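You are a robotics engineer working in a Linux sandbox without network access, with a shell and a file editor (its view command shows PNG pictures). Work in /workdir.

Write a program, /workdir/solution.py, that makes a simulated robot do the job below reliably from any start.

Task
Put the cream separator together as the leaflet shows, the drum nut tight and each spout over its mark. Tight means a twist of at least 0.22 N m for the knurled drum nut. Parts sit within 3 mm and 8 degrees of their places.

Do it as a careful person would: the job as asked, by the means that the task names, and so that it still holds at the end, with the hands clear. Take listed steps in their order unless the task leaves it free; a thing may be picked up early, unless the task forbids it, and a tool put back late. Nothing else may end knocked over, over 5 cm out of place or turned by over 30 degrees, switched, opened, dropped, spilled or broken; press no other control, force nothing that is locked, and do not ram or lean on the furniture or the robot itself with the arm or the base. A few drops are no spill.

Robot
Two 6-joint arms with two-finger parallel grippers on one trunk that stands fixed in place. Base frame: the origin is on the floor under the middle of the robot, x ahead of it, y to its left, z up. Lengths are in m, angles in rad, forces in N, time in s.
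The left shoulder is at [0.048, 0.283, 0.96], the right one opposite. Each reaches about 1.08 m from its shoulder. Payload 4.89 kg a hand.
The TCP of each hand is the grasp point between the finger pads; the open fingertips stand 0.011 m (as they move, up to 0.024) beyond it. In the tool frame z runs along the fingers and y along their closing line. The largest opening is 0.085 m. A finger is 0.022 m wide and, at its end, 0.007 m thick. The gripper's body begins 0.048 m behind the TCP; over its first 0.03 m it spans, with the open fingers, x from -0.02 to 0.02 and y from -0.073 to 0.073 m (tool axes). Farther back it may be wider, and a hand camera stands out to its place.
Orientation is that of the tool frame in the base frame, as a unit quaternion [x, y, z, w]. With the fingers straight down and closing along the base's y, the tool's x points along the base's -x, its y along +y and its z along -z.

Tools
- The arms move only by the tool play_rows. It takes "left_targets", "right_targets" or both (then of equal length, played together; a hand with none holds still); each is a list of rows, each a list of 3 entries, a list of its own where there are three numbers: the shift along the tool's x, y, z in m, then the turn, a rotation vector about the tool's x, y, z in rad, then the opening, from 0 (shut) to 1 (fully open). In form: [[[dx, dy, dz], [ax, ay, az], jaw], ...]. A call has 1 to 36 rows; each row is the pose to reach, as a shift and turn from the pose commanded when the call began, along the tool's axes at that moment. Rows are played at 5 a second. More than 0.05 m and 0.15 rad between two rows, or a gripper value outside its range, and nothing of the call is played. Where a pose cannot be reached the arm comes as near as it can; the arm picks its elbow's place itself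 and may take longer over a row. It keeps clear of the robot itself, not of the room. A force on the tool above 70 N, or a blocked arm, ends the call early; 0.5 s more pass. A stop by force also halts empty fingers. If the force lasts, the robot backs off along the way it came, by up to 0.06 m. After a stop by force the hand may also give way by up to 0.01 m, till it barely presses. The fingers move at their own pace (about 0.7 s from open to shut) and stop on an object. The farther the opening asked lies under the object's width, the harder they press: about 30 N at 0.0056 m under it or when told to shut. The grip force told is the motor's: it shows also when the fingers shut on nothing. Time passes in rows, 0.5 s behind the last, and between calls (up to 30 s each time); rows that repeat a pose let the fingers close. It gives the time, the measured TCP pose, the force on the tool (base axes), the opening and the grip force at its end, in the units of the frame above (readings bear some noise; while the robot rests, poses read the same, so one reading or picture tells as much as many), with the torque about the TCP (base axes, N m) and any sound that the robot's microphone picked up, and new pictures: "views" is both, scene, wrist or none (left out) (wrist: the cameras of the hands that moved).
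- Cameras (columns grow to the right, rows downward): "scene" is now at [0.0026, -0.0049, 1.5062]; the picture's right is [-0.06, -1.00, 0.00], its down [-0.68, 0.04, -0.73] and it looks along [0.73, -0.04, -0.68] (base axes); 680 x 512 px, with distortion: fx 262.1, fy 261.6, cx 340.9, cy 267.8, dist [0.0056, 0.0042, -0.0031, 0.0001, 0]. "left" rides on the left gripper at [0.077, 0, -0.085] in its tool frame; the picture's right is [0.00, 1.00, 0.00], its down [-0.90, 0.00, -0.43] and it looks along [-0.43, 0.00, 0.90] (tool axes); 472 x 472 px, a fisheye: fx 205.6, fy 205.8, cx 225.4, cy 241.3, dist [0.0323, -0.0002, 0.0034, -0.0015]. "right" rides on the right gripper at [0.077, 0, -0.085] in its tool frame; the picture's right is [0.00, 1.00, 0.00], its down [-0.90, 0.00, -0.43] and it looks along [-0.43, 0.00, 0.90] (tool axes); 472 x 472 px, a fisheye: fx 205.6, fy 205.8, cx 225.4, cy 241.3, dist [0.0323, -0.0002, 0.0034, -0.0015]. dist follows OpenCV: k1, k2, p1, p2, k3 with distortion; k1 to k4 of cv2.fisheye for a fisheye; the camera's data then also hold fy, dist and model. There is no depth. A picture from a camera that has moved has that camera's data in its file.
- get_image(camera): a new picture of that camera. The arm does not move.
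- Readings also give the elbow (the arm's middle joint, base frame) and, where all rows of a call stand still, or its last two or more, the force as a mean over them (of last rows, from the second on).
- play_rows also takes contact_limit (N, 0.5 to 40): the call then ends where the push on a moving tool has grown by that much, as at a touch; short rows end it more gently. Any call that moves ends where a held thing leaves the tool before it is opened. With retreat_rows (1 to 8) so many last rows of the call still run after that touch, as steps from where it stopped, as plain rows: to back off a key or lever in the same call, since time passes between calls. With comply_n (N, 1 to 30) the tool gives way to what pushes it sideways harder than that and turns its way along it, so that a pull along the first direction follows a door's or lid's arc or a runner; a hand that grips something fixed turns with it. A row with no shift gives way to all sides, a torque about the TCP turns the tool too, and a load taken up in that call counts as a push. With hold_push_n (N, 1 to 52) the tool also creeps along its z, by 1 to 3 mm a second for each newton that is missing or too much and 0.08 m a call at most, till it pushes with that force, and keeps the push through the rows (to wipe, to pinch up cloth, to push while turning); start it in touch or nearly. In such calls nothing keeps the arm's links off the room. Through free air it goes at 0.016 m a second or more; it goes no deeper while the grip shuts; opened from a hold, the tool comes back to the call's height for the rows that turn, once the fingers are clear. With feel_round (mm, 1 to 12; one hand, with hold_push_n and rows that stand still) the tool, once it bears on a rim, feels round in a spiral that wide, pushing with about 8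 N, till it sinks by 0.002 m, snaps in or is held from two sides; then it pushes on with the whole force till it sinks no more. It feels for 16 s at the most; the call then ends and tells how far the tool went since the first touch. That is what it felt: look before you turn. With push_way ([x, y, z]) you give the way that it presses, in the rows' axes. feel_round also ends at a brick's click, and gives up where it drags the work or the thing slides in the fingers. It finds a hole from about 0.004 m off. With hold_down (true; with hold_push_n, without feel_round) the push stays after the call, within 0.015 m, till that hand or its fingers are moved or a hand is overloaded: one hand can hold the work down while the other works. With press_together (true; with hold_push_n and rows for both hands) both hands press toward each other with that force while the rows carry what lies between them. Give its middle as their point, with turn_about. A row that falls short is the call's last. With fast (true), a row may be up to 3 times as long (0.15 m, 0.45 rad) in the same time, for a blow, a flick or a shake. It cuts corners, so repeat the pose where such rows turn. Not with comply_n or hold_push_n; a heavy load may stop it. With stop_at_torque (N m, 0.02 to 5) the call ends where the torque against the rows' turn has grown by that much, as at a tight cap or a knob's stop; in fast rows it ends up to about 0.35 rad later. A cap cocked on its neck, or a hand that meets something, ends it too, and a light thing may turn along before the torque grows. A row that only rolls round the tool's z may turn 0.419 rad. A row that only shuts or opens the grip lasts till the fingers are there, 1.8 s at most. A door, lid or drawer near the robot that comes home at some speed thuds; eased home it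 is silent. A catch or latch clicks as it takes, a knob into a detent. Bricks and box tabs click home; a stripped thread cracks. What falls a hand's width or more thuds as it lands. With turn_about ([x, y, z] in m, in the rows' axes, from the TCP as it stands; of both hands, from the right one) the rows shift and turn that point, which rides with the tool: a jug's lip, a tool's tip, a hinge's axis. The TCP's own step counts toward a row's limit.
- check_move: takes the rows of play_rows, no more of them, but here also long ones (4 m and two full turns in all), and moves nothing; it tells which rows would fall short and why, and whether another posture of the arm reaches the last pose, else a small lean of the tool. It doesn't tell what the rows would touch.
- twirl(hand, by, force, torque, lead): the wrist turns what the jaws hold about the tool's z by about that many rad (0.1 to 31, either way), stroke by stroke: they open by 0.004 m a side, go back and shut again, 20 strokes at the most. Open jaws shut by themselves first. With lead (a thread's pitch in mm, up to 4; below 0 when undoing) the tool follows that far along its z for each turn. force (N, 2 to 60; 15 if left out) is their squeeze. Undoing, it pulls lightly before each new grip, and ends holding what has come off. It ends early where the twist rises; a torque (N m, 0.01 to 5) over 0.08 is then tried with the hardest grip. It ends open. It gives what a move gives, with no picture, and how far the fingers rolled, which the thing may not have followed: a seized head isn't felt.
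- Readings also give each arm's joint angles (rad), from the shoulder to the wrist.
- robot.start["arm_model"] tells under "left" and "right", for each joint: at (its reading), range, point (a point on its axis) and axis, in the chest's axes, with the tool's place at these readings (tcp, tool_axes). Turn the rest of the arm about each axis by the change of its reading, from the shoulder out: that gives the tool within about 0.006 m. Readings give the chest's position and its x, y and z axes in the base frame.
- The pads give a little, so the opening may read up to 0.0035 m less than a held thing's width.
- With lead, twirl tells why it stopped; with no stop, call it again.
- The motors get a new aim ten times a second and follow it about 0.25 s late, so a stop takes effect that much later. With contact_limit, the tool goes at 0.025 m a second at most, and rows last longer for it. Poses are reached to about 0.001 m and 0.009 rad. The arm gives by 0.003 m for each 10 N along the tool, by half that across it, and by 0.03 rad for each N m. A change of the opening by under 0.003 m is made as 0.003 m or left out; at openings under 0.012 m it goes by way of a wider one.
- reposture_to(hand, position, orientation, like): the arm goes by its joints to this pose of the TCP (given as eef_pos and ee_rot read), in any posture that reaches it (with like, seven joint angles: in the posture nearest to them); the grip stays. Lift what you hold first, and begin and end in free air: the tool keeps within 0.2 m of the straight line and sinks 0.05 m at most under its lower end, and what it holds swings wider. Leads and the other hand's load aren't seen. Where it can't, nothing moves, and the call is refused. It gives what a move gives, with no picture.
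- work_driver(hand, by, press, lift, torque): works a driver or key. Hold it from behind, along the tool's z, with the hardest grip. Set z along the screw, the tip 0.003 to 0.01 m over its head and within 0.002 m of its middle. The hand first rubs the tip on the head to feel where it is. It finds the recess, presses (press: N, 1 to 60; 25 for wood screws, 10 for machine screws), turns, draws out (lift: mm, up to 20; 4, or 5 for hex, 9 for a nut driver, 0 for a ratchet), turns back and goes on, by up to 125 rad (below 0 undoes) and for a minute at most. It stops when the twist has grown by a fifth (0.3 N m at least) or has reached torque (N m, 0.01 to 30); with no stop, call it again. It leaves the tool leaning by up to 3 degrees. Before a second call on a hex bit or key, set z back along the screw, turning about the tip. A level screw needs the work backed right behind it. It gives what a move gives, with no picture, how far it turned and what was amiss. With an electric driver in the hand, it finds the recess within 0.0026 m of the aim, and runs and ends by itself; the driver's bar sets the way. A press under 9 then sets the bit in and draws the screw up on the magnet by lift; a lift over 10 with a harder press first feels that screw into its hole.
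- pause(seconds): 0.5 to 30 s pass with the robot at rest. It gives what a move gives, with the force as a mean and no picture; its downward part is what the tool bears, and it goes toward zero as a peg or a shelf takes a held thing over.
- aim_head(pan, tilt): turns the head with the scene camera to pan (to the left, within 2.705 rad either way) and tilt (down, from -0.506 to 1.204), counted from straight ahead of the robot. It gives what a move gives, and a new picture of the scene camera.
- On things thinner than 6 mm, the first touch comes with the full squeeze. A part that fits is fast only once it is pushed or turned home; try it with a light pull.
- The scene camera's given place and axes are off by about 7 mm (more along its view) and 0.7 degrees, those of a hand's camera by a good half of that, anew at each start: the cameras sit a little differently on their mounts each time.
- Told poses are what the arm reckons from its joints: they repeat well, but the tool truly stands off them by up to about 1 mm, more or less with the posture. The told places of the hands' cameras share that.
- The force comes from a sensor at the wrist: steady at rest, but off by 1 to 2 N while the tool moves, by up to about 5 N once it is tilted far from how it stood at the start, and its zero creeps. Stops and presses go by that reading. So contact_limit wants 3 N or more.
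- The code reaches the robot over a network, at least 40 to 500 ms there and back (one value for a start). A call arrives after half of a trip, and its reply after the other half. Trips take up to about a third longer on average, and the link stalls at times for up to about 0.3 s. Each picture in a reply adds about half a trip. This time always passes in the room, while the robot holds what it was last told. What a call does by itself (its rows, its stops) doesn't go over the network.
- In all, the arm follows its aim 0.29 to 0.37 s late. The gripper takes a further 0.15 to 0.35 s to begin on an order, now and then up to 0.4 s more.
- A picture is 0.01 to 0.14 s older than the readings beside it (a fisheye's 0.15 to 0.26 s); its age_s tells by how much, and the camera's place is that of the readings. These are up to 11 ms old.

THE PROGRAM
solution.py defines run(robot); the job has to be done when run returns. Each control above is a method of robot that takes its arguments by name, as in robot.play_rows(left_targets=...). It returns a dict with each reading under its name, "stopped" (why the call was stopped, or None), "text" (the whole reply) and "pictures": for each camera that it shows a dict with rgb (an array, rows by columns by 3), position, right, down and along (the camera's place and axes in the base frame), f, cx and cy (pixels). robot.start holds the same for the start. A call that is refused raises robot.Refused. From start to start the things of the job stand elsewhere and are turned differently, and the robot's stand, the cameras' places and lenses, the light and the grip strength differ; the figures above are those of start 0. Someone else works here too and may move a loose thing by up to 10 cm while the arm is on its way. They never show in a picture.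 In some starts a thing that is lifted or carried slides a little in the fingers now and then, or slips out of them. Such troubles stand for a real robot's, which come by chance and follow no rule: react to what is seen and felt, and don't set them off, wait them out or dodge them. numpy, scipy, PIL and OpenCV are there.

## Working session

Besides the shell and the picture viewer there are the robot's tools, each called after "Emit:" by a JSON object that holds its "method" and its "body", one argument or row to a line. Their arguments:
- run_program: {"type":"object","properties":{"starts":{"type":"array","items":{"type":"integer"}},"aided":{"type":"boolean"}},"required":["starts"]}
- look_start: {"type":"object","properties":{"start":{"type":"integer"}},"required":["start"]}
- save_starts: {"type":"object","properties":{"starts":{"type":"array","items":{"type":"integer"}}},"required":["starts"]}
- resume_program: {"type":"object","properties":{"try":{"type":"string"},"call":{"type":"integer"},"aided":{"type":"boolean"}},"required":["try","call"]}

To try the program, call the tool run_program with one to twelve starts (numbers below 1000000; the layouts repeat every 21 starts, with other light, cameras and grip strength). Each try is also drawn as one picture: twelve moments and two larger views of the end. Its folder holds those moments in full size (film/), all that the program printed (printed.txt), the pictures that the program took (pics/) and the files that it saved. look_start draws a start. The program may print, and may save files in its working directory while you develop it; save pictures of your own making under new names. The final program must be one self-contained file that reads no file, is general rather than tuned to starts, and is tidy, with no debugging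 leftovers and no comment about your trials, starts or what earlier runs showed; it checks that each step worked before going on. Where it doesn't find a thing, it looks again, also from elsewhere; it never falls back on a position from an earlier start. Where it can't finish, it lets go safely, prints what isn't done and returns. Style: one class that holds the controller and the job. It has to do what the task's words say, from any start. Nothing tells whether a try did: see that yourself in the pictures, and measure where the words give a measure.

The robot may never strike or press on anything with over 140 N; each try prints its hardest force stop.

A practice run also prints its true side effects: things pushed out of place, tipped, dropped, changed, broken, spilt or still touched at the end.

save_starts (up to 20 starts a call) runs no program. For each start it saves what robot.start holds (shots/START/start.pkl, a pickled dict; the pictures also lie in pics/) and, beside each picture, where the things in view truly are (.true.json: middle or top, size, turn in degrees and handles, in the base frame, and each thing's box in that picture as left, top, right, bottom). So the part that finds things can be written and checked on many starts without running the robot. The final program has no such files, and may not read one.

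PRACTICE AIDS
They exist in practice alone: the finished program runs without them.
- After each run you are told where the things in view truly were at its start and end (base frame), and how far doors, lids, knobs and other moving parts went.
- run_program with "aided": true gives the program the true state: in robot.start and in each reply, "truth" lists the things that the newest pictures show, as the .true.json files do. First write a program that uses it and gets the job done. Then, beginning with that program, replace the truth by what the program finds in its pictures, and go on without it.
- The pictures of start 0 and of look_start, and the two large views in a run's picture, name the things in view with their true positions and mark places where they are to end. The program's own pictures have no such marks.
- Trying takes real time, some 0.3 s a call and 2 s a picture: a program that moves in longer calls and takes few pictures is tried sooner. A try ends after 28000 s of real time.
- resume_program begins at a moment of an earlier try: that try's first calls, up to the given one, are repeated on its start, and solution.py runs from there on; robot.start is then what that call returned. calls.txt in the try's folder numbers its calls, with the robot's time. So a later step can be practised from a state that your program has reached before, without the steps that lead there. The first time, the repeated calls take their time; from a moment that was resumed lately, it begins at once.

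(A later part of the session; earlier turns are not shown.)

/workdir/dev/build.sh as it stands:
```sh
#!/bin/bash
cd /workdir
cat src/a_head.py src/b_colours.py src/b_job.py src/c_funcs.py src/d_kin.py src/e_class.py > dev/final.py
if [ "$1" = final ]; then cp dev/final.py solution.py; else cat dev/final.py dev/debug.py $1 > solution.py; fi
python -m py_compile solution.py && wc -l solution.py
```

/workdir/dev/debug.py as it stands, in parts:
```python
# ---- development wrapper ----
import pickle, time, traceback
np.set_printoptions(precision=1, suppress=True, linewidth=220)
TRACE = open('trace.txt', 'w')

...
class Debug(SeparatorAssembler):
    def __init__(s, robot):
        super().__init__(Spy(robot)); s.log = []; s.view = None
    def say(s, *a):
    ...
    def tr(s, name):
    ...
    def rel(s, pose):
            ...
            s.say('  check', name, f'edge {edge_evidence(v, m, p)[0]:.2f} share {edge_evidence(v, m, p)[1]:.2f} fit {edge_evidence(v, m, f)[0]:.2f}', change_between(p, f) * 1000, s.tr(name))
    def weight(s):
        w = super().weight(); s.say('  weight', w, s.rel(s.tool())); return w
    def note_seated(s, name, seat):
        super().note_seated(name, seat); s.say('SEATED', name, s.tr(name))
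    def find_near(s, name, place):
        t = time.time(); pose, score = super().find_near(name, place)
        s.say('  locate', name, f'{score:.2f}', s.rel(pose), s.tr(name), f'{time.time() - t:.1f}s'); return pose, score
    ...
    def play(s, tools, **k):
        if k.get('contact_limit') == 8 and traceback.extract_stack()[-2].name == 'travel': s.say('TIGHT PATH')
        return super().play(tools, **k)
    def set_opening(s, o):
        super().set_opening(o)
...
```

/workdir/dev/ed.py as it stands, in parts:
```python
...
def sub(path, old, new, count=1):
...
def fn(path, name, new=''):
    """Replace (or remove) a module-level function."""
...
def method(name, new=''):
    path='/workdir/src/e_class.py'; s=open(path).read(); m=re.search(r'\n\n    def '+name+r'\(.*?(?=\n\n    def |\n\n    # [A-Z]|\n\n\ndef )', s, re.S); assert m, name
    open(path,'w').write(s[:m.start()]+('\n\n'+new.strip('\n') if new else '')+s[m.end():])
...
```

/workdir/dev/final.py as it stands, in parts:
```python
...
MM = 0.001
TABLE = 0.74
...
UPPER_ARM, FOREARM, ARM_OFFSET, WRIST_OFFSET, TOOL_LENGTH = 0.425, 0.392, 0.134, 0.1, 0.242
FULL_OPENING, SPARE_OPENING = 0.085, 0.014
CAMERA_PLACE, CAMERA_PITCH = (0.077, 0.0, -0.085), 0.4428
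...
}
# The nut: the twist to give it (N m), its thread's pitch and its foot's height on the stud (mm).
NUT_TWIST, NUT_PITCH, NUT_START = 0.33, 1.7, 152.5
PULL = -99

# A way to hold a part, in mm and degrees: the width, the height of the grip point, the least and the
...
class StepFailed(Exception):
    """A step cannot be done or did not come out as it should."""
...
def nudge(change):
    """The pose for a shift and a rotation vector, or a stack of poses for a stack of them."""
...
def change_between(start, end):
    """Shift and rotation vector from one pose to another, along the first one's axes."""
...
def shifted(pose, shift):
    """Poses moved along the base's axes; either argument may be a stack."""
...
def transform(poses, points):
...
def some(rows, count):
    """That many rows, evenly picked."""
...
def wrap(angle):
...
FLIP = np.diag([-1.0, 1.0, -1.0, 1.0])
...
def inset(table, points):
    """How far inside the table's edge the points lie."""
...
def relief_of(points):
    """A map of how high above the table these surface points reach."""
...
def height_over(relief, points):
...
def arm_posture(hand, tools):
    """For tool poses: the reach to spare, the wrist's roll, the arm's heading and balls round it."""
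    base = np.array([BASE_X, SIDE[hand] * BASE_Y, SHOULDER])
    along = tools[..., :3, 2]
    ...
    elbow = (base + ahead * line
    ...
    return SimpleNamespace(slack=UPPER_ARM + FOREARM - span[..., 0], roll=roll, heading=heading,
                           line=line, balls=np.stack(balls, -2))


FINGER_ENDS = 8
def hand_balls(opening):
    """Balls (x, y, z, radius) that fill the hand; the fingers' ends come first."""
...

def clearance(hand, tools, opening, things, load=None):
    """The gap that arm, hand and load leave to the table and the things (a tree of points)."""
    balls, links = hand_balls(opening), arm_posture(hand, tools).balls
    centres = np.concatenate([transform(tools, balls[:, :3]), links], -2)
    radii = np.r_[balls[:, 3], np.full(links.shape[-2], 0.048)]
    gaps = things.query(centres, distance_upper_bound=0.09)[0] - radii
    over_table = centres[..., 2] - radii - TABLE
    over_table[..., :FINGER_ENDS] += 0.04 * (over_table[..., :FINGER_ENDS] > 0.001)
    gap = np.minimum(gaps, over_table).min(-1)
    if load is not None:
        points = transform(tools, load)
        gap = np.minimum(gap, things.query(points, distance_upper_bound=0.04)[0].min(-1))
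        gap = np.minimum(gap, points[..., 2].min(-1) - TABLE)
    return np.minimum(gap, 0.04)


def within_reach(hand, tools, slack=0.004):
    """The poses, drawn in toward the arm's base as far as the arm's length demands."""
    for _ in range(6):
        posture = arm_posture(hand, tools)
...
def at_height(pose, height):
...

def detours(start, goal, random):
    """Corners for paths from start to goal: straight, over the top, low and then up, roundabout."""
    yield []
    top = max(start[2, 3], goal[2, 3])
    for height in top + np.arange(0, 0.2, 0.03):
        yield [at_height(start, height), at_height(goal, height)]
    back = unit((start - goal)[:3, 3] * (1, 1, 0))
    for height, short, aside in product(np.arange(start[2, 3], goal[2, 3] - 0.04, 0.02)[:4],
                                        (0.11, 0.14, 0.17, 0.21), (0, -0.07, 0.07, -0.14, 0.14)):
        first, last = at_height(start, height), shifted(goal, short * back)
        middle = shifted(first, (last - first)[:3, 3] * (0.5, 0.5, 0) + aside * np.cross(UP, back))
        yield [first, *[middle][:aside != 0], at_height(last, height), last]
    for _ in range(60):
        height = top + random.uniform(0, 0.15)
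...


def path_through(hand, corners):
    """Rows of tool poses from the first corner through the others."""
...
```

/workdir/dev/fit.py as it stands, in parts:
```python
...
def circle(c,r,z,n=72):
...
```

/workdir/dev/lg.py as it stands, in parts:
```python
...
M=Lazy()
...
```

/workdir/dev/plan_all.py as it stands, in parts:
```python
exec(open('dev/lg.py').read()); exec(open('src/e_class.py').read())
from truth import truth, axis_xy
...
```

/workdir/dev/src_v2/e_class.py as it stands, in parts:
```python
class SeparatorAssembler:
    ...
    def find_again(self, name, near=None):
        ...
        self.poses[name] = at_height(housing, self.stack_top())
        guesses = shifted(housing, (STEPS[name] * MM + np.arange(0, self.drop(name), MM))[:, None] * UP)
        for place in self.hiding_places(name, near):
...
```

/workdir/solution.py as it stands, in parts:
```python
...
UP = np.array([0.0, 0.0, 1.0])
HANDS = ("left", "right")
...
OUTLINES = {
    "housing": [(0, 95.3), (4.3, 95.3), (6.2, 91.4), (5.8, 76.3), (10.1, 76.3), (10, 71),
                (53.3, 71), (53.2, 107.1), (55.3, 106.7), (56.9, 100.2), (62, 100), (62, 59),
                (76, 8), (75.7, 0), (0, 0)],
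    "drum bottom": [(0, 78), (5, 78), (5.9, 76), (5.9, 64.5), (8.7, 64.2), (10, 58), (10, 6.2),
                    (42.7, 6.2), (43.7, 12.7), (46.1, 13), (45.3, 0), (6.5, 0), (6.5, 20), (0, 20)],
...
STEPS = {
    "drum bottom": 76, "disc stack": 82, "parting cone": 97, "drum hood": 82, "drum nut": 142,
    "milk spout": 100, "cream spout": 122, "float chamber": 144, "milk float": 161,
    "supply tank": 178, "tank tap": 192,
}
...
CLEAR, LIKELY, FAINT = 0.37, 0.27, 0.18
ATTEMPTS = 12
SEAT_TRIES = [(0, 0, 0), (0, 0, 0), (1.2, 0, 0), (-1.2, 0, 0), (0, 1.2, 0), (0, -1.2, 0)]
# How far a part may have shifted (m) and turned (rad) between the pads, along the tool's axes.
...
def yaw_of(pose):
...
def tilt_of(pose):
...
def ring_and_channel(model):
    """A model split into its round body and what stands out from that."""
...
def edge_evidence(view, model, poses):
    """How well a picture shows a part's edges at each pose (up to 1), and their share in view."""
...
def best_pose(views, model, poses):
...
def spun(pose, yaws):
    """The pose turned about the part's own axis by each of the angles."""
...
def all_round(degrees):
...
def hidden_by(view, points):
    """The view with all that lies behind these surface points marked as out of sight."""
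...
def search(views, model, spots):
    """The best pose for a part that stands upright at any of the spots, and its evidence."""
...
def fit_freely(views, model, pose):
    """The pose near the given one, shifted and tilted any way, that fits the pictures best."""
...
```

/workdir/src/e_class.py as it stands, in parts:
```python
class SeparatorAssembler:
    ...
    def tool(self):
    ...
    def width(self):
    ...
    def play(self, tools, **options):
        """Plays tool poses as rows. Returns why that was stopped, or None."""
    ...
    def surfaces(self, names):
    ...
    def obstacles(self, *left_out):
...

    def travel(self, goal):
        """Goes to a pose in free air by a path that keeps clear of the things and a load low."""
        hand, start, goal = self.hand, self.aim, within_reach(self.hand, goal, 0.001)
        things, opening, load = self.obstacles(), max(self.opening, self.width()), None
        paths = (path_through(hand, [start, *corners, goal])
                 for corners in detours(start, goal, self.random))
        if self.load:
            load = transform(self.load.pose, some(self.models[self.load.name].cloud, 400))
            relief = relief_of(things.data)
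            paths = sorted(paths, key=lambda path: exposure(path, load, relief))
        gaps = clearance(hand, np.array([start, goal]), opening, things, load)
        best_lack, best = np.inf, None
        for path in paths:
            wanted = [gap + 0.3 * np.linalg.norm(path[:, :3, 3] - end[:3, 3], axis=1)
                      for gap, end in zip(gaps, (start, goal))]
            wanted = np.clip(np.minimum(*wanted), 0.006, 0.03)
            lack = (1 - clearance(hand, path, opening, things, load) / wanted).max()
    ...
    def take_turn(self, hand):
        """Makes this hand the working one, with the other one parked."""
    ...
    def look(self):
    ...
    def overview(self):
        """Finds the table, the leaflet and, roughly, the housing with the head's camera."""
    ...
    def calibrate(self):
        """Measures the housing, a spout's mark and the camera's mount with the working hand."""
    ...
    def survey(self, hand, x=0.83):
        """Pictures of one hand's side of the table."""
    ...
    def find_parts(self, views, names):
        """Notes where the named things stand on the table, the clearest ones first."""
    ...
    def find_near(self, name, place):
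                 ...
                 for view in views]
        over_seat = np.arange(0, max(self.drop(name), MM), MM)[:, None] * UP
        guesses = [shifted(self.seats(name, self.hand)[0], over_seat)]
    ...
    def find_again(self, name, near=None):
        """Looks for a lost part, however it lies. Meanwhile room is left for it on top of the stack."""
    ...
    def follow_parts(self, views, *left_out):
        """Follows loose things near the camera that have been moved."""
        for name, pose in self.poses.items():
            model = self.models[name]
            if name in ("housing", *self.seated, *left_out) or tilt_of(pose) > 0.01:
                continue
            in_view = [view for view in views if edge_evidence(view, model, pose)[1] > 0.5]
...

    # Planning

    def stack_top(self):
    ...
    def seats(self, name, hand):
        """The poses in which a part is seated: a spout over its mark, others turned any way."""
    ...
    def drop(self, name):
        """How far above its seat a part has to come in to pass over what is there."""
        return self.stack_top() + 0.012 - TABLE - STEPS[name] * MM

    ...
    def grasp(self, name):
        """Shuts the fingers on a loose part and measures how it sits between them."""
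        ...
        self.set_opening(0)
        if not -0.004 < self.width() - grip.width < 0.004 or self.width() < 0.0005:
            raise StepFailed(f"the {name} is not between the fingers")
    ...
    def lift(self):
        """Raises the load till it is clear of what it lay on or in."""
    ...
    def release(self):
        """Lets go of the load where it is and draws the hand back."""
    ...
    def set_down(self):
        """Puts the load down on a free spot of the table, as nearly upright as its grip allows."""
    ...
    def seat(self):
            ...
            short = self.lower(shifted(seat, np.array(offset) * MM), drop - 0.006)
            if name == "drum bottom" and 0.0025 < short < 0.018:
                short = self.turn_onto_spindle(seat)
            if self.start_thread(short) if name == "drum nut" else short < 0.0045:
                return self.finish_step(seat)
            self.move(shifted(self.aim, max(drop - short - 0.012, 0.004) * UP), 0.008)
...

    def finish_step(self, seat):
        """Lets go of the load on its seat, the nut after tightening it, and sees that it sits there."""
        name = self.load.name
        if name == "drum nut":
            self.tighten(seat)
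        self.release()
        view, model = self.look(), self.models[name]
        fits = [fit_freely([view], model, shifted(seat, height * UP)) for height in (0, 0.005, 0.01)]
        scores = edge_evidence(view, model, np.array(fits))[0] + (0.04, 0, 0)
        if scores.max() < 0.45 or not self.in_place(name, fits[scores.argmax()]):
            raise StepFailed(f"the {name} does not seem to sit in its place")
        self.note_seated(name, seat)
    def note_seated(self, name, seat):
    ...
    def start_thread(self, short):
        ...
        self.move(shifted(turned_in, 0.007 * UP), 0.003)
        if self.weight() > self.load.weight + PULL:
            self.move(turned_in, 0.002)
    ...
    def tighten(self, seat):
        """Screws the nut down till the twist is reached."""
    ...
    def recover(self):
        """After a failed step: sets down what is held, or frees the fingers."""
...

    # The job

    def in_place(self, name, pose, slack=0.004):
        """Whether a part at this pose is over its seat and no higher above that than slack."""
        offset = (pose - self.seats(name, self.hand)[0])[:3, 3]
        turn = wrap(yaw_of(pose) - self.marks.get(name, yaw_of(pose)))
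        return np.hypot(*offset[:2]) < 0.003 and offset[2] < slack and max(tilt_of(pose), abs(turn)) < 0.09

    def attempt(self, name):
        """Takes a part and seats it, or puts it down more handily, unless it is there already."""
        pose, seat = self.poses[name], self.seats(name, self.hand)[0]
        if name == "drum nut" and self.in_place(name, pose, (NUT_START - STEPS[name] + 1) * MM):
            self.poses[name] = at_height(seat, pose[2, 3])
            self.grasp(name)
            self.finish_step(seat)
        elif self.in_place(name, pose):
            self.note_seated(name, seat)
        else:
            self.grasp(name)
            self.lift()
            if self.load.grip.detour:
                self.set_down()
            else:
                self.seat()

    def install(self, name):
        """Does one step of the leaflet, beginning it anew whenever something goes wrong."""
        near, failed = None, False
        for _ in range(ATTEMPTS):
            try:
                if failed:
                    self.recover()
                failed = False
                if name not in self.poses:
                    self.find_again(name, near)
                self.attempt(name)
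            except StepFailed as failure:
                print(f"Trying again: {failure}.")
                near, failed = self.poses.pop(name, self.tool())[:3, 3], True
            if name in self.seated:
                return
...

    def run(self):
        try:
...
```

```bash
cd /workdir; cp -r src dev/src_v4; cat > /tmp/e1.py <<'E'
exec(open('/workdir/dev/ed.py').read())
sub('b_job', '''# The nut: the twist to give it (N m), its thread's pitch and its foot's height on the stud (mm).
NUT_TWIST, NUT_PITCH, NUT_START = 0.33, 1.7, 152.5
PULL = -99
''', '''# The nut: the twist to give it (N m), its thread's pitch and its foot's height on the stud (mm),
# and the pull (N) that it has to bear once its thread has taken.
NUT_TWIST, NUT_PITCH, NUT_START, NUT_PULL = 0.33, 1.7, 152.5, 1.5
''')
sub('e_class', 'self.load.weight + PULL', 'self.load.weight + NUT_PULL')
sub('d_kin', '''"""For tool poses: the reach to spare, the wrist's roll, the arm's heading and balls round it."""''',
 '''"""For tool poses: the reach to spare, the wrist's angles, the arm's heading and balls round it."""''')
sub('d_kin', '''                           line=line, balls=np.stack(balls, -2))''',
 '''                           sideways=np.abs((along * across).sum(-1)), line=line,
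                           balls=np.stack(balls, -2))''')
fn('d_kin', 'clearance', '''
def clearance(hand, tools, opening, things, load=None):
    """The gap that arm, hand and load leave to the table and the things (a tree of points).

    A wrist whose axes nearly line up would swing the arm about, so that counts as a small gap too.
    """
    balls, posture = hand_balls(opening), arm_posture(hand, tools)
    centres = np.concatenate([transform(tools, balls[:, :3]), posture.balls], -2)
    radii = np.r_[balls[:, 3], np.full(posture.balls.shape[-2], 0.048)]
    gaps = things.query(centres, distance_upper_bound=0.09)[0] - radii
    over_table = centres[..., 2] - radii - TABLE
    over_table[..., :FINGER_ENDS] += 0.04 * (over_table[..., :FINGER_ENDS] > 0.001)
    gap = np.minimum(np.minimum(gaps, over_table).min(-1), 0.25 * (0.88 - posture.sideways))
    if load is not None:
        points = transform(tools, load)
        gap = np.minimum(gap, things.query(points, distance_upper_bound=0.04)[0].min(-1))
        gap = np.minimum(gap, points[..., 2].min(-1) - TABLE)
    return np.minimum(gap, 0.04)
''')
fn('d_kin', 'between', '''
def coordinates(hand, tools):
    """Places and angles (heading, pitch, roll) of tool poses; the heading is as the wrist has it."""
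    angles = Rotation.from_matrix((tools @ FLIP)[:, :3, :3]).as_euler("ZYX")
    posture = arm_posture(hand, tools)
    near = posture.heading + posture.roll
    angles[:, 0] = near + wrap(angles[:, 0] - near)
    return np.hstack([tools[:, :3, 3], angles])


def tools_at(waypoints):
    tools = shifted(np.eye(4), waypoints[:, :3])
    tools[:, :3, :3] = Rotation.from_euler("ZYX", waypoints[:, 3:]).as_matrix()
    return tools @ FLIP


def rows_along(waypoints, step, turn=0.12):
    """Tool poses that ease along the waypoints, at most step and turn apart."""
    moves = np.linalg.norm(np.diff(waypoints, axis=0).reshape(-1, 2, 3), axis=2)
    effort = np.r_[0, np.cumsum((moves / (step, turn)).max(1) + 1e-9)]
    time = np.linspace(0, 1, int(1.26 * effort[-1]) + 2)[1:]
    reached = effort[-1] * (time - np.sin(2 * np.pi * time) / (8 * np.pi))
    return tools_at(np.column_stack([np.interp(reached, effort, values) for values in waypoints.T]))


def between(hand, start, end, step):
    return rows_along(coordinates(hand, np.array([start, end])), step)
''')
fn('d_kin', 'detours', '''
def detours(start, goal, random):
    """Corners for paths from start to goal: straight, over the top, roundabout."""
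    yield []
    top = max(start[2, 3], goal[2, 3])
    for height in top + np.arange(0, 0.2, 0.03):
        yield [at_height(start, height), at_height(goal, height)]
    for _ in range(60):
        height = top + random.uniform(0, 0.15)
        first, last = (shifted(end, random.uniform((-0.1, -0.1, 0), (0.1, 0.1, 0.04))
                               * random.integers(2)) for end in (start, goal))
        yield [first, at_height(first, height), at_height(last, height), last]
''')
fn('d_kin', 'exposure', '''
def low_paths(hand, start, goal, outline, relief, random):
    """Random curved paths on which an outline, in the tool's frame, just clears what is below it."""
    ground = cv2.dilate(relief, cv2.getStructuringElement(cv2.MORPH_ELLIPSE, (17, 17)))
    ends, time = coordinates(hand, np.array([start, goal])), np.linspace(0, 1, 40)[:, None]
    for _ in range(200):
        shares = np.minimum(time / ([1, 1, 1] + [random.uniform(0.2, 1)] * 3), 1)
        way = ends[0] + shares * (ends[1] - ends[0])
        first, last = random.normal(size=(2, 2)) * random.uniform(0, 0.2)
        way[:, :2] += 3 * time * (1 - time) * (first + time * (last - first))
        tools = within_reach(hand, tools_at(way), 0.001)
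        way[:, :2] = tools[:, :2, 3]
        floor = way[:, 2] + CARRYING_GAP - height_over(ground, transform(tools, outline)).min(1)
        floor[[0, -1]] = np.maximum(floor[[0, -1]], ends[:, 2])
        run = np.r_[0, np.cumsum(np.hypot(*np.diff(way[:, :2], axis=0).T))]
        way[:, 2] = (floor - 2 * np.abs(run - run[:, None])).max(1)
        yield within_reach(hand, rows_along(np.vstack([ends[0], way, ends[1]]), 0.035), 0.001)


def exposure(path, load, relief, table):
    """How badly a load would fall, summed over a path: from high up, onto things or off the table."""
    points = transform(path, some(load, 60))
    height = points[..., 2] - TABLE
    over_things = (height_over(relief, points) < height - MM).any(1)
    return (height.min(1) + 0.1 * over_things + 0.3 * (inset(table, points.mean(1)) < 0.05)).sum()


def find_path(hand, start, goal, opening, things, load, table, random):
    """Rows that keep clear of the things and a load low, and what they lack of the wanted gap."""
    paths = (path_through(hand, [start, *corners, goal]) for corners in detours(start, goal, random))
    if load is not None:
        relief, balls = relief_of(things.data), hand_balls(opening)
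        skin = balls[:, None, :3] + balls[:, None, 3:] * np.vstack([np.eye(3), -np.eye(3)])
        paths = [*paths, *low_paths(hand, start, goal, np.vstack([load, *skin]), relief, random)]
        paths.sort(key=lambda path: exposure(path, load, relief, table))
    gaps = clearance(hand, np.array([start, goal]), opening, things, load)
    best, best_lack = None, np.inf
    for path in paths:
        wanted = [gap + 0.3 * np.linalg.norm(path[:, :3, 3] - end[:3, 3], axis=1)
                  for gap, end in zip(gaps, (start, goal))]
        wanted = np.clip(np.minimum(*wanted), 0.006, 0.03 if load is None else CARRYING_GAP)
        lack = (1 - clearance(hand, path, opening, things, load) / wanted).max()
        if lack < best_lack:
            best, best_lack = path, lack
        if lack < 0.25:
            break
    return best, best_lack
''')
sub('a_head', 'FULL_OPENING, SPARE_OPENING = 0.085, 0.014', 'FULL_OPENING, SPARE_OPENING, CARRYING_GAP = 0.085, 0.014, 0.022')
method('travel', '''
    def travel(self, goal):
        """Goes to a pose in free air by a path that keeps clear of the things."""
        goal, load = within_reach(self.hand, goal, 0.001), None
        if self.load:
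            load = transform(self.load.pose, some(self.models[self.load.name].cloud, 400))
        path, lack = find_path(self.hand, self.aim, goal, max(self.opening, self.width()),
                               self.obstacles(), load, self.table, self.random)
        if self.play(path, **({"contact_limit": 8} if lack > 0.6 else {})):
            raise StepFailed(f"the {self.hand} hand was stopped on its way")
        error = change_between(goal, self.tool())
        if np.linalg.norm(error[:3]) > 0.02:
            self.aim = self.tool()
            raise StepFailed(f"the {self.hand} hand has fallen short of its goal")
        self.aim = goal @ nudge(0.7 * error)
''')
E
python /tmp/e1.py; cat > dev/t1.py <<'E'
exec(open('dev/lg.py').read())
import matplotlib; matplotlib.use('Agg'); import matplotlib.pyplot as plt
rng=np.random.default_rng(0)
for run in sys.argv[1:]:
  L=load(run); fig,ax=plt.subplots(2,1,figsize=(11,11),gridspec_kw=dict(height_ratios=[2,1])); out=run
  for a,b in zip(L,L[1:]):
    if '<lift' in a['why'] and a['load'] and b['load'] and 'measure_load<seat' in b['why']:
        n=a['load']['name']; H=a['poses']['housing']
        pts=np.vstack([transform(p,M[k].cloud) for k,p in a['poses'].items()]+[np.mgrid[0:1,-0.33:0.17:0.01,0:0.31:0.01].reshape(3,-1).T+H[:3,3]+[0.25,0,0]])
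        table=ConvexHull(np.array([(x,y) for x in (0.58,1.2) for y in (-0.63,0.63)])+[0,H[1,3]]).equations
        ld=transform(a['load']['pose'],some(M[n].cloud,400)); t=time.time()
        path,lack=find_path(a['hand'],a['tool'],b['tool'],a['width'],cKDTree(pts),ld,table,rng)
        P=transform(path,ld); z=P[...,2].min(1)-TABLE; c=(path@a['load']['pose'])[:,:3,3]
        st=np.array([change_between(p,q) for p,q in zip([a['tool'],*path],path)])
        out+=f"\n {n}: rows {len(path)} lack {lack:.2f} exp {exposure(path,ld,relief_of(pts),table):.2f} high {(z>0.08).sum()} zmax {z.max()*1000:.0f}/{z[-1]*1000:.0f} step {np.linalg.norm(st[:,:3],axis=1).max():.3f} {np.linalg.norm(st[:,3:],axis=1).max():.3f} {time.time()-t:.1f}s"
        if n=='drum bottom': ax[0].plot(-pts[::7,1],pts[::7,0],'k,')
        ax[0].plot(-c[:,1],c[:,0],'.-',label=n); ax[1].plot(z,'.-')
  ax[0].axis('equal'); ax[0].legend(fontsize=7); plt.tight_layout(); plt.savefig('dev/o.png',dpi=80); print(out)
E
OMP_NUM_THREADS=1 timeout 500 python dev/t1.py 013_start0 013_start4
```

```text
Traceback (most recent call last):
  File "/workdir/dev/t1.py", line 2, in <module>
    import matplotlib; matplotlib.use('Agg'); import matplotlib.pyplot as plt
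    ^^^^^^^^^^^^^^^^^
ModuleNotFoundError: No module named 'matplotlib'
```

```bash
cd /workdir; python - <<'E'
s=open('dev/t1.py').read()
s=s.replace("import matplotlib; matplotlib.use('Agg'); import matplotlib.pyplot as plt\n","")
s=s.replace("fig,ax=plt.subplots(2,1,figsize=(11,11),gridspec_kw=dict(height_ratios=[2,1]));","im=np.full((560,1000,3),255,np.uint8); px=lambda p:np.round(np.c_[500-p[:,1]*800,(1.15-p[:,0])*800]).astype(int);")
s=s.replace("ax[0].plot(-pts[::7,1],pts[::7,0],'k,')","q=px(pts).clip(0,[999,559]); im[q[:,1],q[:,0]]=150")
s=s.replace("ax[0].plot(-c[:,1],c[:,0],'.-',label=n); ax[1].plot(z,'.-')","col=tuple(int(v) for v in np.random.default_rng(len(out)).integers(0,200,3)); cv2.polylines(im,[px(c)],False,col); [cv2.circle(im,tuple(map(int,q)),int(1+h*40),col,1) for q,h in zip(px(c),z)]; cv2.putText(im,n,tuple(map(int,px(c)[0])),0,0.4,col)")
s=s.replace("ax[0].axis('equal'); ax[0].legend(fontsize=7); plt.tight_layout(); plt.savefig('dev/o.png',dpi=80);","cv2.imwrite('dev/o.png',im);")
open('dev/t1.py','w').write(s)
E
OMP_NUM_THREADS=1 timeout 500 python dev/t1.py 013_start0 013_start4
```

```text
013_start0
 drum bottom: rows 10 lack -0.00 exp 1.49 high 7 zmax 129/119 step 0.034 0.049 0.5s
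 disc stack: rows 17 lack 0.00 exp 2.05 high 8 zmax 176/165 step 0.035 0.077 0.4s
 parting cone: rows 18 lack 0.00 exp 2.20 high 8 zmax 176/166 step 0.035 0.049 0.4s
 drum hood: rows 11 lack 0.00 exp 1.87 high 8 zmax 176/166 step 0.033 0.000 0.4s
 drum nut: rows 25 lack 0.00 exp 2.23 high 8 zmax 176/165 step 0.034 0.101 0.4s
 milk spout: rows 47 lack 0.00 exp 4.28 high 11 zmax 178/167 step 0.024 0.119 0.5s
 cream spout: rows 19 lack 0.00 exp 2.67 high 10 zmax 178/167 step 0.035 0.092 0.4s
 float chamber: rows 12 lack 0.00 exp 2.19 high 9 zmax 178/168 step 0.034 0.051 0.4s
 milk float: rows 20 lack 0.00 exp 2.48 high 10 zmax 207/197 step 0.035 0.093 0.4s
 supply tank: rows 22 lack 0.00 exp 3.09 high 11 zmax 207/198 step 0.035 0.067 0.5s
 tank tap: rows 29 lack 0.10 exp 4.07 high 14 zmax 282/271 step 0.034 0.105 0.4s
013_start4
 drum bottom: rows 25 lack 0.00 exp 2.54 high 9 zmax 129/119 step 0.027 0.116 0.7s
 disc stack: rows 16 lack 0.00 exp 2.06 high 8 zmax 176/165 step 0.033 0.067 0.4s
 parting cone: rows 21 lack 0.00 exp 2.16 high 8 zmax 176/164 step 0.034 0.072 0.4s
 drum hood: rows 10 lack -0.00 exp 1.89 high 8 zmax 176/166 step 0.031 0.002 0.4s
 drum nut: rows 16 lack 0.00 exp 1.94 high 7 zmax 176/168 step 0.034 0.074 0.5s
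 milk spout: rows 60 lack 0.04 exp 3.62 high 11 zmax 178/167 step 0.026 0.118 0.4s
 cream spout: rows 30 lack 0.00 exp 3.80 high 13 zmax 178/167 step 0.033 0.117 0.5s
 float chamber: rows 13 lack 0.00 exp 2.19 high 9 zmax 178/168 step 0.035 0.042 0.5s
 milk float: rows 14 lack -0.00 exp 2.31 high 9 zmax 207/197 step 0.034 0.064 0.4s
 supply tank: rows 22 lack 0.00 exp 3.11 high 11 zmax 207/197 step 0.035 0.095 0.4s
 tank tap: rows 20 lack 0.00 exp 3.73 high 13 zmax 282/272 step 0.035 0.079 0.5s
```

View /workdir/dev/o.png

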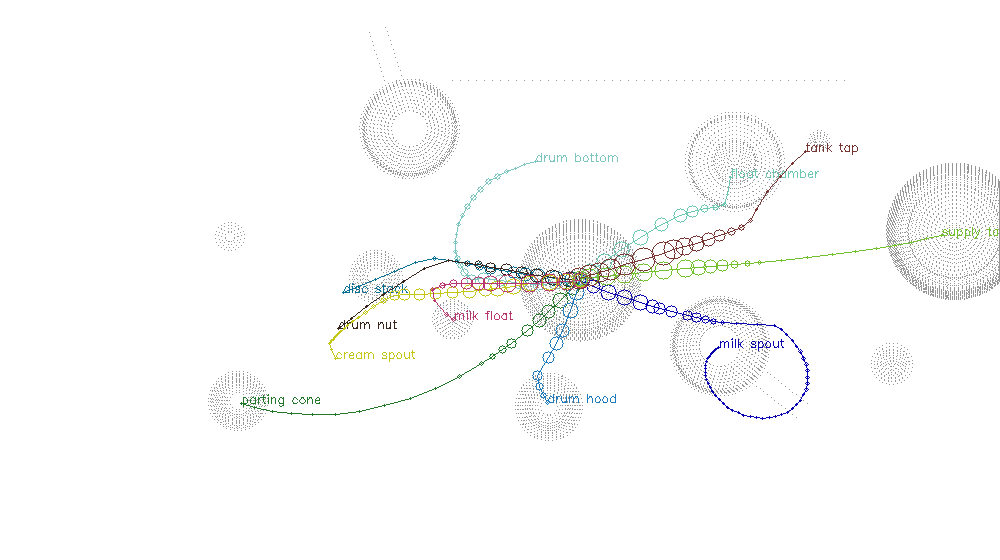

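```bash
cd /workdir; cat > /tmp/e2.py <<'E'
exec(open('/workdir/dev/ed.py').read())
sub('b_job', 'ATTEMPTS = 12\n', 'SPARE_ATTEMPTS = 24\n')
sub('e_class', '''        return self.stack_top() + 0.012 - TABLE - STEPS[name] * MM''', '''        return max(self.stack_top() - TABLE - STEPS[name] * MM, 0) + 0.012''')
sub('e_class', 'np.arange(0, max(self.drop(name), MM), MM)', 'np.arange(0, self.drop(name), MM)')
sub('e_class', '''if not -0.004 < self.width() - grip.width < 0.004 or''', '''if not -0.004 < self.width() - grip.width < 0.006 or''')
sub('e_class', '''    # Planning
''', '''    def in_place(self, name, pose, slack=0.004):
        """Whether a part at this pose is over its seat and no higher above that than slack."""
        offset = (pose - self.seats(name, self.hand)[0])[:3, 3]
        turn = wrap(yaw_of(pose) - self.marks.get(name, yaw_of(pose)))
        return np.hypot(*offset[:2]) < 0.003 and offset[2] < slack and max(tilt_of(pose), abs(turn)) < 0.09

    def sits(self, views, name, seat):
        """Whether the pictures show a part on its seat."""
        model = self.models[name]
        fits = np.array([fit_freely(views, model, shifted(seat, height * UP)) for height in (0, 0.005, 0.01)])
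        scores = np.mean([edge_evidence(view, model, fits)[0] for view in views], 0) + (0.04, 0, 0)
        return scores.max() > 0.45 and self.in_place(name, fits[scores.argmax()])

    def inspect(self):
        """Looks the stack over. A part that is out of place counts as loose again, with all above it."""
        if "drum nut" not in self.seated[:-1]:
            return
        top, place = self.seated[-1], self.poses["housing"][:3, 3]
        views = self.look_round(place)
        views = [hidden_by(view, self.surfaces(self.loose())) for view in views]
        of_top = [view for view in views if edge_evidence(view, self.models[top], self.poses[top])[1] > 0.3]
        if of_top and not self.sits(of_top, top, self.poses[top]):
            self.find_again(self.seated.pop(), place)
            self.inspect()
        for name in self.marks:
            _, channel = ring_and_channel(self.models[name])
            pose, score = best_pose(views, channel, spun(self.poses[name], all_round(0.75)))
            if name in self.seated and score > CLEAR and not self.in_place(name, pose):
                self.poses[name] = pose
                del self.seated[self.seated.index(name):]

    # Planning

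    def loose(self):
        return [name for name in self.poses if name not in ("housing", *self.seated)]
''')
method('finish_step', '''
    def finish_step(self, seat):
        """Lets go of the load on its seat, the nut after tightening it, and sees that it sits there."""
        name = self.load.name
        if name == "drum nut":
            self.tighten(seat)
        self.release()
        if not self.sits([self.look()], name, seat):
            raise StepFailed(f"the {name} does not seem to sit in its place")
        self.note_seated(name, seat)
''')
s=open('/workdir/src/e_class.py').read()
i=s.index('    # The job'); j=s.index('    def run(self):')
s=s[:i]+'''    # The job

    def attempt(self, name):
        """Takes a part and seats it, or puts it down more handily, unless it is there already."""
        pose, seat = self.poses[name], self.seats(name, self.hand)[0]
        if name == "drum nut" and self.in_place(name, pose, (NUT_START - STEPS[name] + 1) * MM):
            self.poses[name] = at_height(seat, pose[2, 3])
            self.grasp(name)
            self.finish_step(seat)
        elif name == self.due() and self.in_place(name, pose):
            self.note_seated(name, seat)
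        else:
            self.grasp(name)
            self.lift()
            if name == self.due() and not self.load.grip.detour:
                self.seat()
            else:
                self.set_down()

    def due(self):
        return list(STEPS)[len(self.seated)]

    def next_part(self):
        """The last of the leaflet's parts that lie loose on the stack, or else the one that is due."""
        offsets = {name: (self.poses[name] - self.poses["housing"])[:3, 3] for name in self.loose()}
        piled = [name for name in STEPS if name in offsets
                 and np.hypot(*offsets[name][:2]) < 0.08 and offsets[name][2] > 0.06]
        return piled[-1] if piled else self.due()

    def take_stock(self, name):
        """After a mishap with a part: frees the hand and sees where that part and the stack's are."""
        for _ in range(3):
            near = self.poses.pop(name, self.tool())[:3, 3]
            with suppress(StepFailed):
                self.recover()
                if name not in self.poses:
                    self.find_again(name, near)
                return self.inspect()
        raise StepFailed(f"the {name} is lost")

    def assemble(self):
        self.overview()
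        views = []
        for hand in HANDS:
            self.take_turn(hand)
            self.calibrate()
            views += self.survey(hand)
        self.find_parts(views, [name for name in OUTLINES if name != "housing"])
        for name in STEPS:
            if name not in self.poses:
                with suppress(StepFailed):
                    self.find_again(name)
        for _ in range(len(STEPS) + SPARE_ATTEMPTS):
            name = self.next_part()
            try:
                if name not in self.poses:
                    self.find_again(name)
                self.attempt(name)
            except StepFailed as failure:
                print(f"Trying again: {failure}.")
                self.take_stock(name)
            if len(self.seated) == len(STEPS):
                self.inspect()
            if len(self.seated) == len(STEPS):
                return
        raise StepFailed(f"the {self.due()} could not be seated")

'''+s[j:]
open('/workdir/src/e_class.py','w').write(s)
sub('e_class', '''        for name, pose in self.poses.items():
            model = self.models[name]
            if name in ("housing", *self.seated, *left_out) or tilt_of(pose) > 0.01:
                continue''', '''        for name in self.loose():
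            model, pose = self.models[name], self.poses[name]
            if name in left_out or tilt_of(pose) > 0.01 or pose[2, 3] > TABLE + 0.01:
                continue''')
E
python /tmp/e2.py; python - <<'E'
s=open('/workdir/dev/debug.py').read()
s=s.replace('''    def weight(s):''','''    def sits(s, views, name, seat):
        r = super().sits(views, name, seat); m = s.models[name]
        if len(views) > 1 or not r:
            f = fit_freely(views, m, seat)
            s.say('  sits', name, r, 'edge', np.array([edge_evidence(v, m, f) for v in views]).T.ravel() * 100, change_between(seat, f) * 1000, s.tr(name))
        return r
    def look_round(s, place):
        s.round = super().look_round(place); return s.round
    def inspect(s):
        n = len(s.seated); super().inspect()
        if n > 5:
            out = []
            for name in s.marks:
                if name in s.seated:
                    p, sc = best_pose(s.round, ring_and_channel(s.models[name])[1], spun(s.poses[name], all_round(0.75)))
                    out += [name, f'{sc:.2f} {np.degrees(wrap(yaw_of(p) - s.marks[name])):.1f}', s.tr(name)[-12:]]
            s.say('INSPECT', n, len(s.seated), *out)
    def weight(s):''')
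s=s.replace('''s.say('SEATED', name, s.tr(name))''','''s.say('SEATED', name, s.tr(name))
        if INSPECT_ALL and len(s.seated) < 11 and name not in s.inspected:
            s.inspected.append(name); s.inspect()''')
s=s.replace("s.log = []; s.view = None","s.log = []; s.view = None; s.inspected = []")
s=s.replace("TRACE = open","INSPECT_ALL = False\nTRACE = open")
s=s.replace('''        return super().play(tools, **k)
''','''        tools, load = list(tools), s.load
        try:
            return super().play(tools, **k)
        except StepFailed:
            if load and not s.load:
                m = re.search(r'row (\\d+)', s.reading['text']); row = min(int(m[1]), len(tools)) if m else 0
                s.say('DROP', load.name, f'{row}/{len(tools)}', s.rel(s.tool() @ load.pose), traceback.extract_stack()[-3].name)
            raise
''')
s=s.replace('import pickle, time,','import pickle, re, time,')
open('/workdir/dev/debug.py','w').write(s)
E
printf '\nINSPECT_ALL = True\n' > dev/x.py; dev/build.sh dev/x.py; grep -n "def in_place" -c solution.py
```

```text
1907 solution.py
1
```

```bash
cd /workdir; cat > /tmp/e3.py <<'E'
exec(open('/workdir/dev/ed.py').read())
sub('e_class', '''        for name in self.marks:
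            _, channel = ring_and_channel(self.models[name])
            pose, score = best_pose(views, channel, spun(self.poses[name], all_round(0.75)))
            if name in self.seated and score > CLEAR and not self.in_place(name, pose):
''', '''        for name in [name for name in reversed(self.seated) if name in self.marks]:
            _, channel = ring_and_channel(self.models[name])
            pose, score = best_pose(views, channel, spun(self.poses[name], all_round(0.75)))
            if score > CLEAR and not self.in_place(name, pose):
''')
E
python /tmp/e3.py; dev/build.sh dev/x.py
```

```text
1907 solution.py
```

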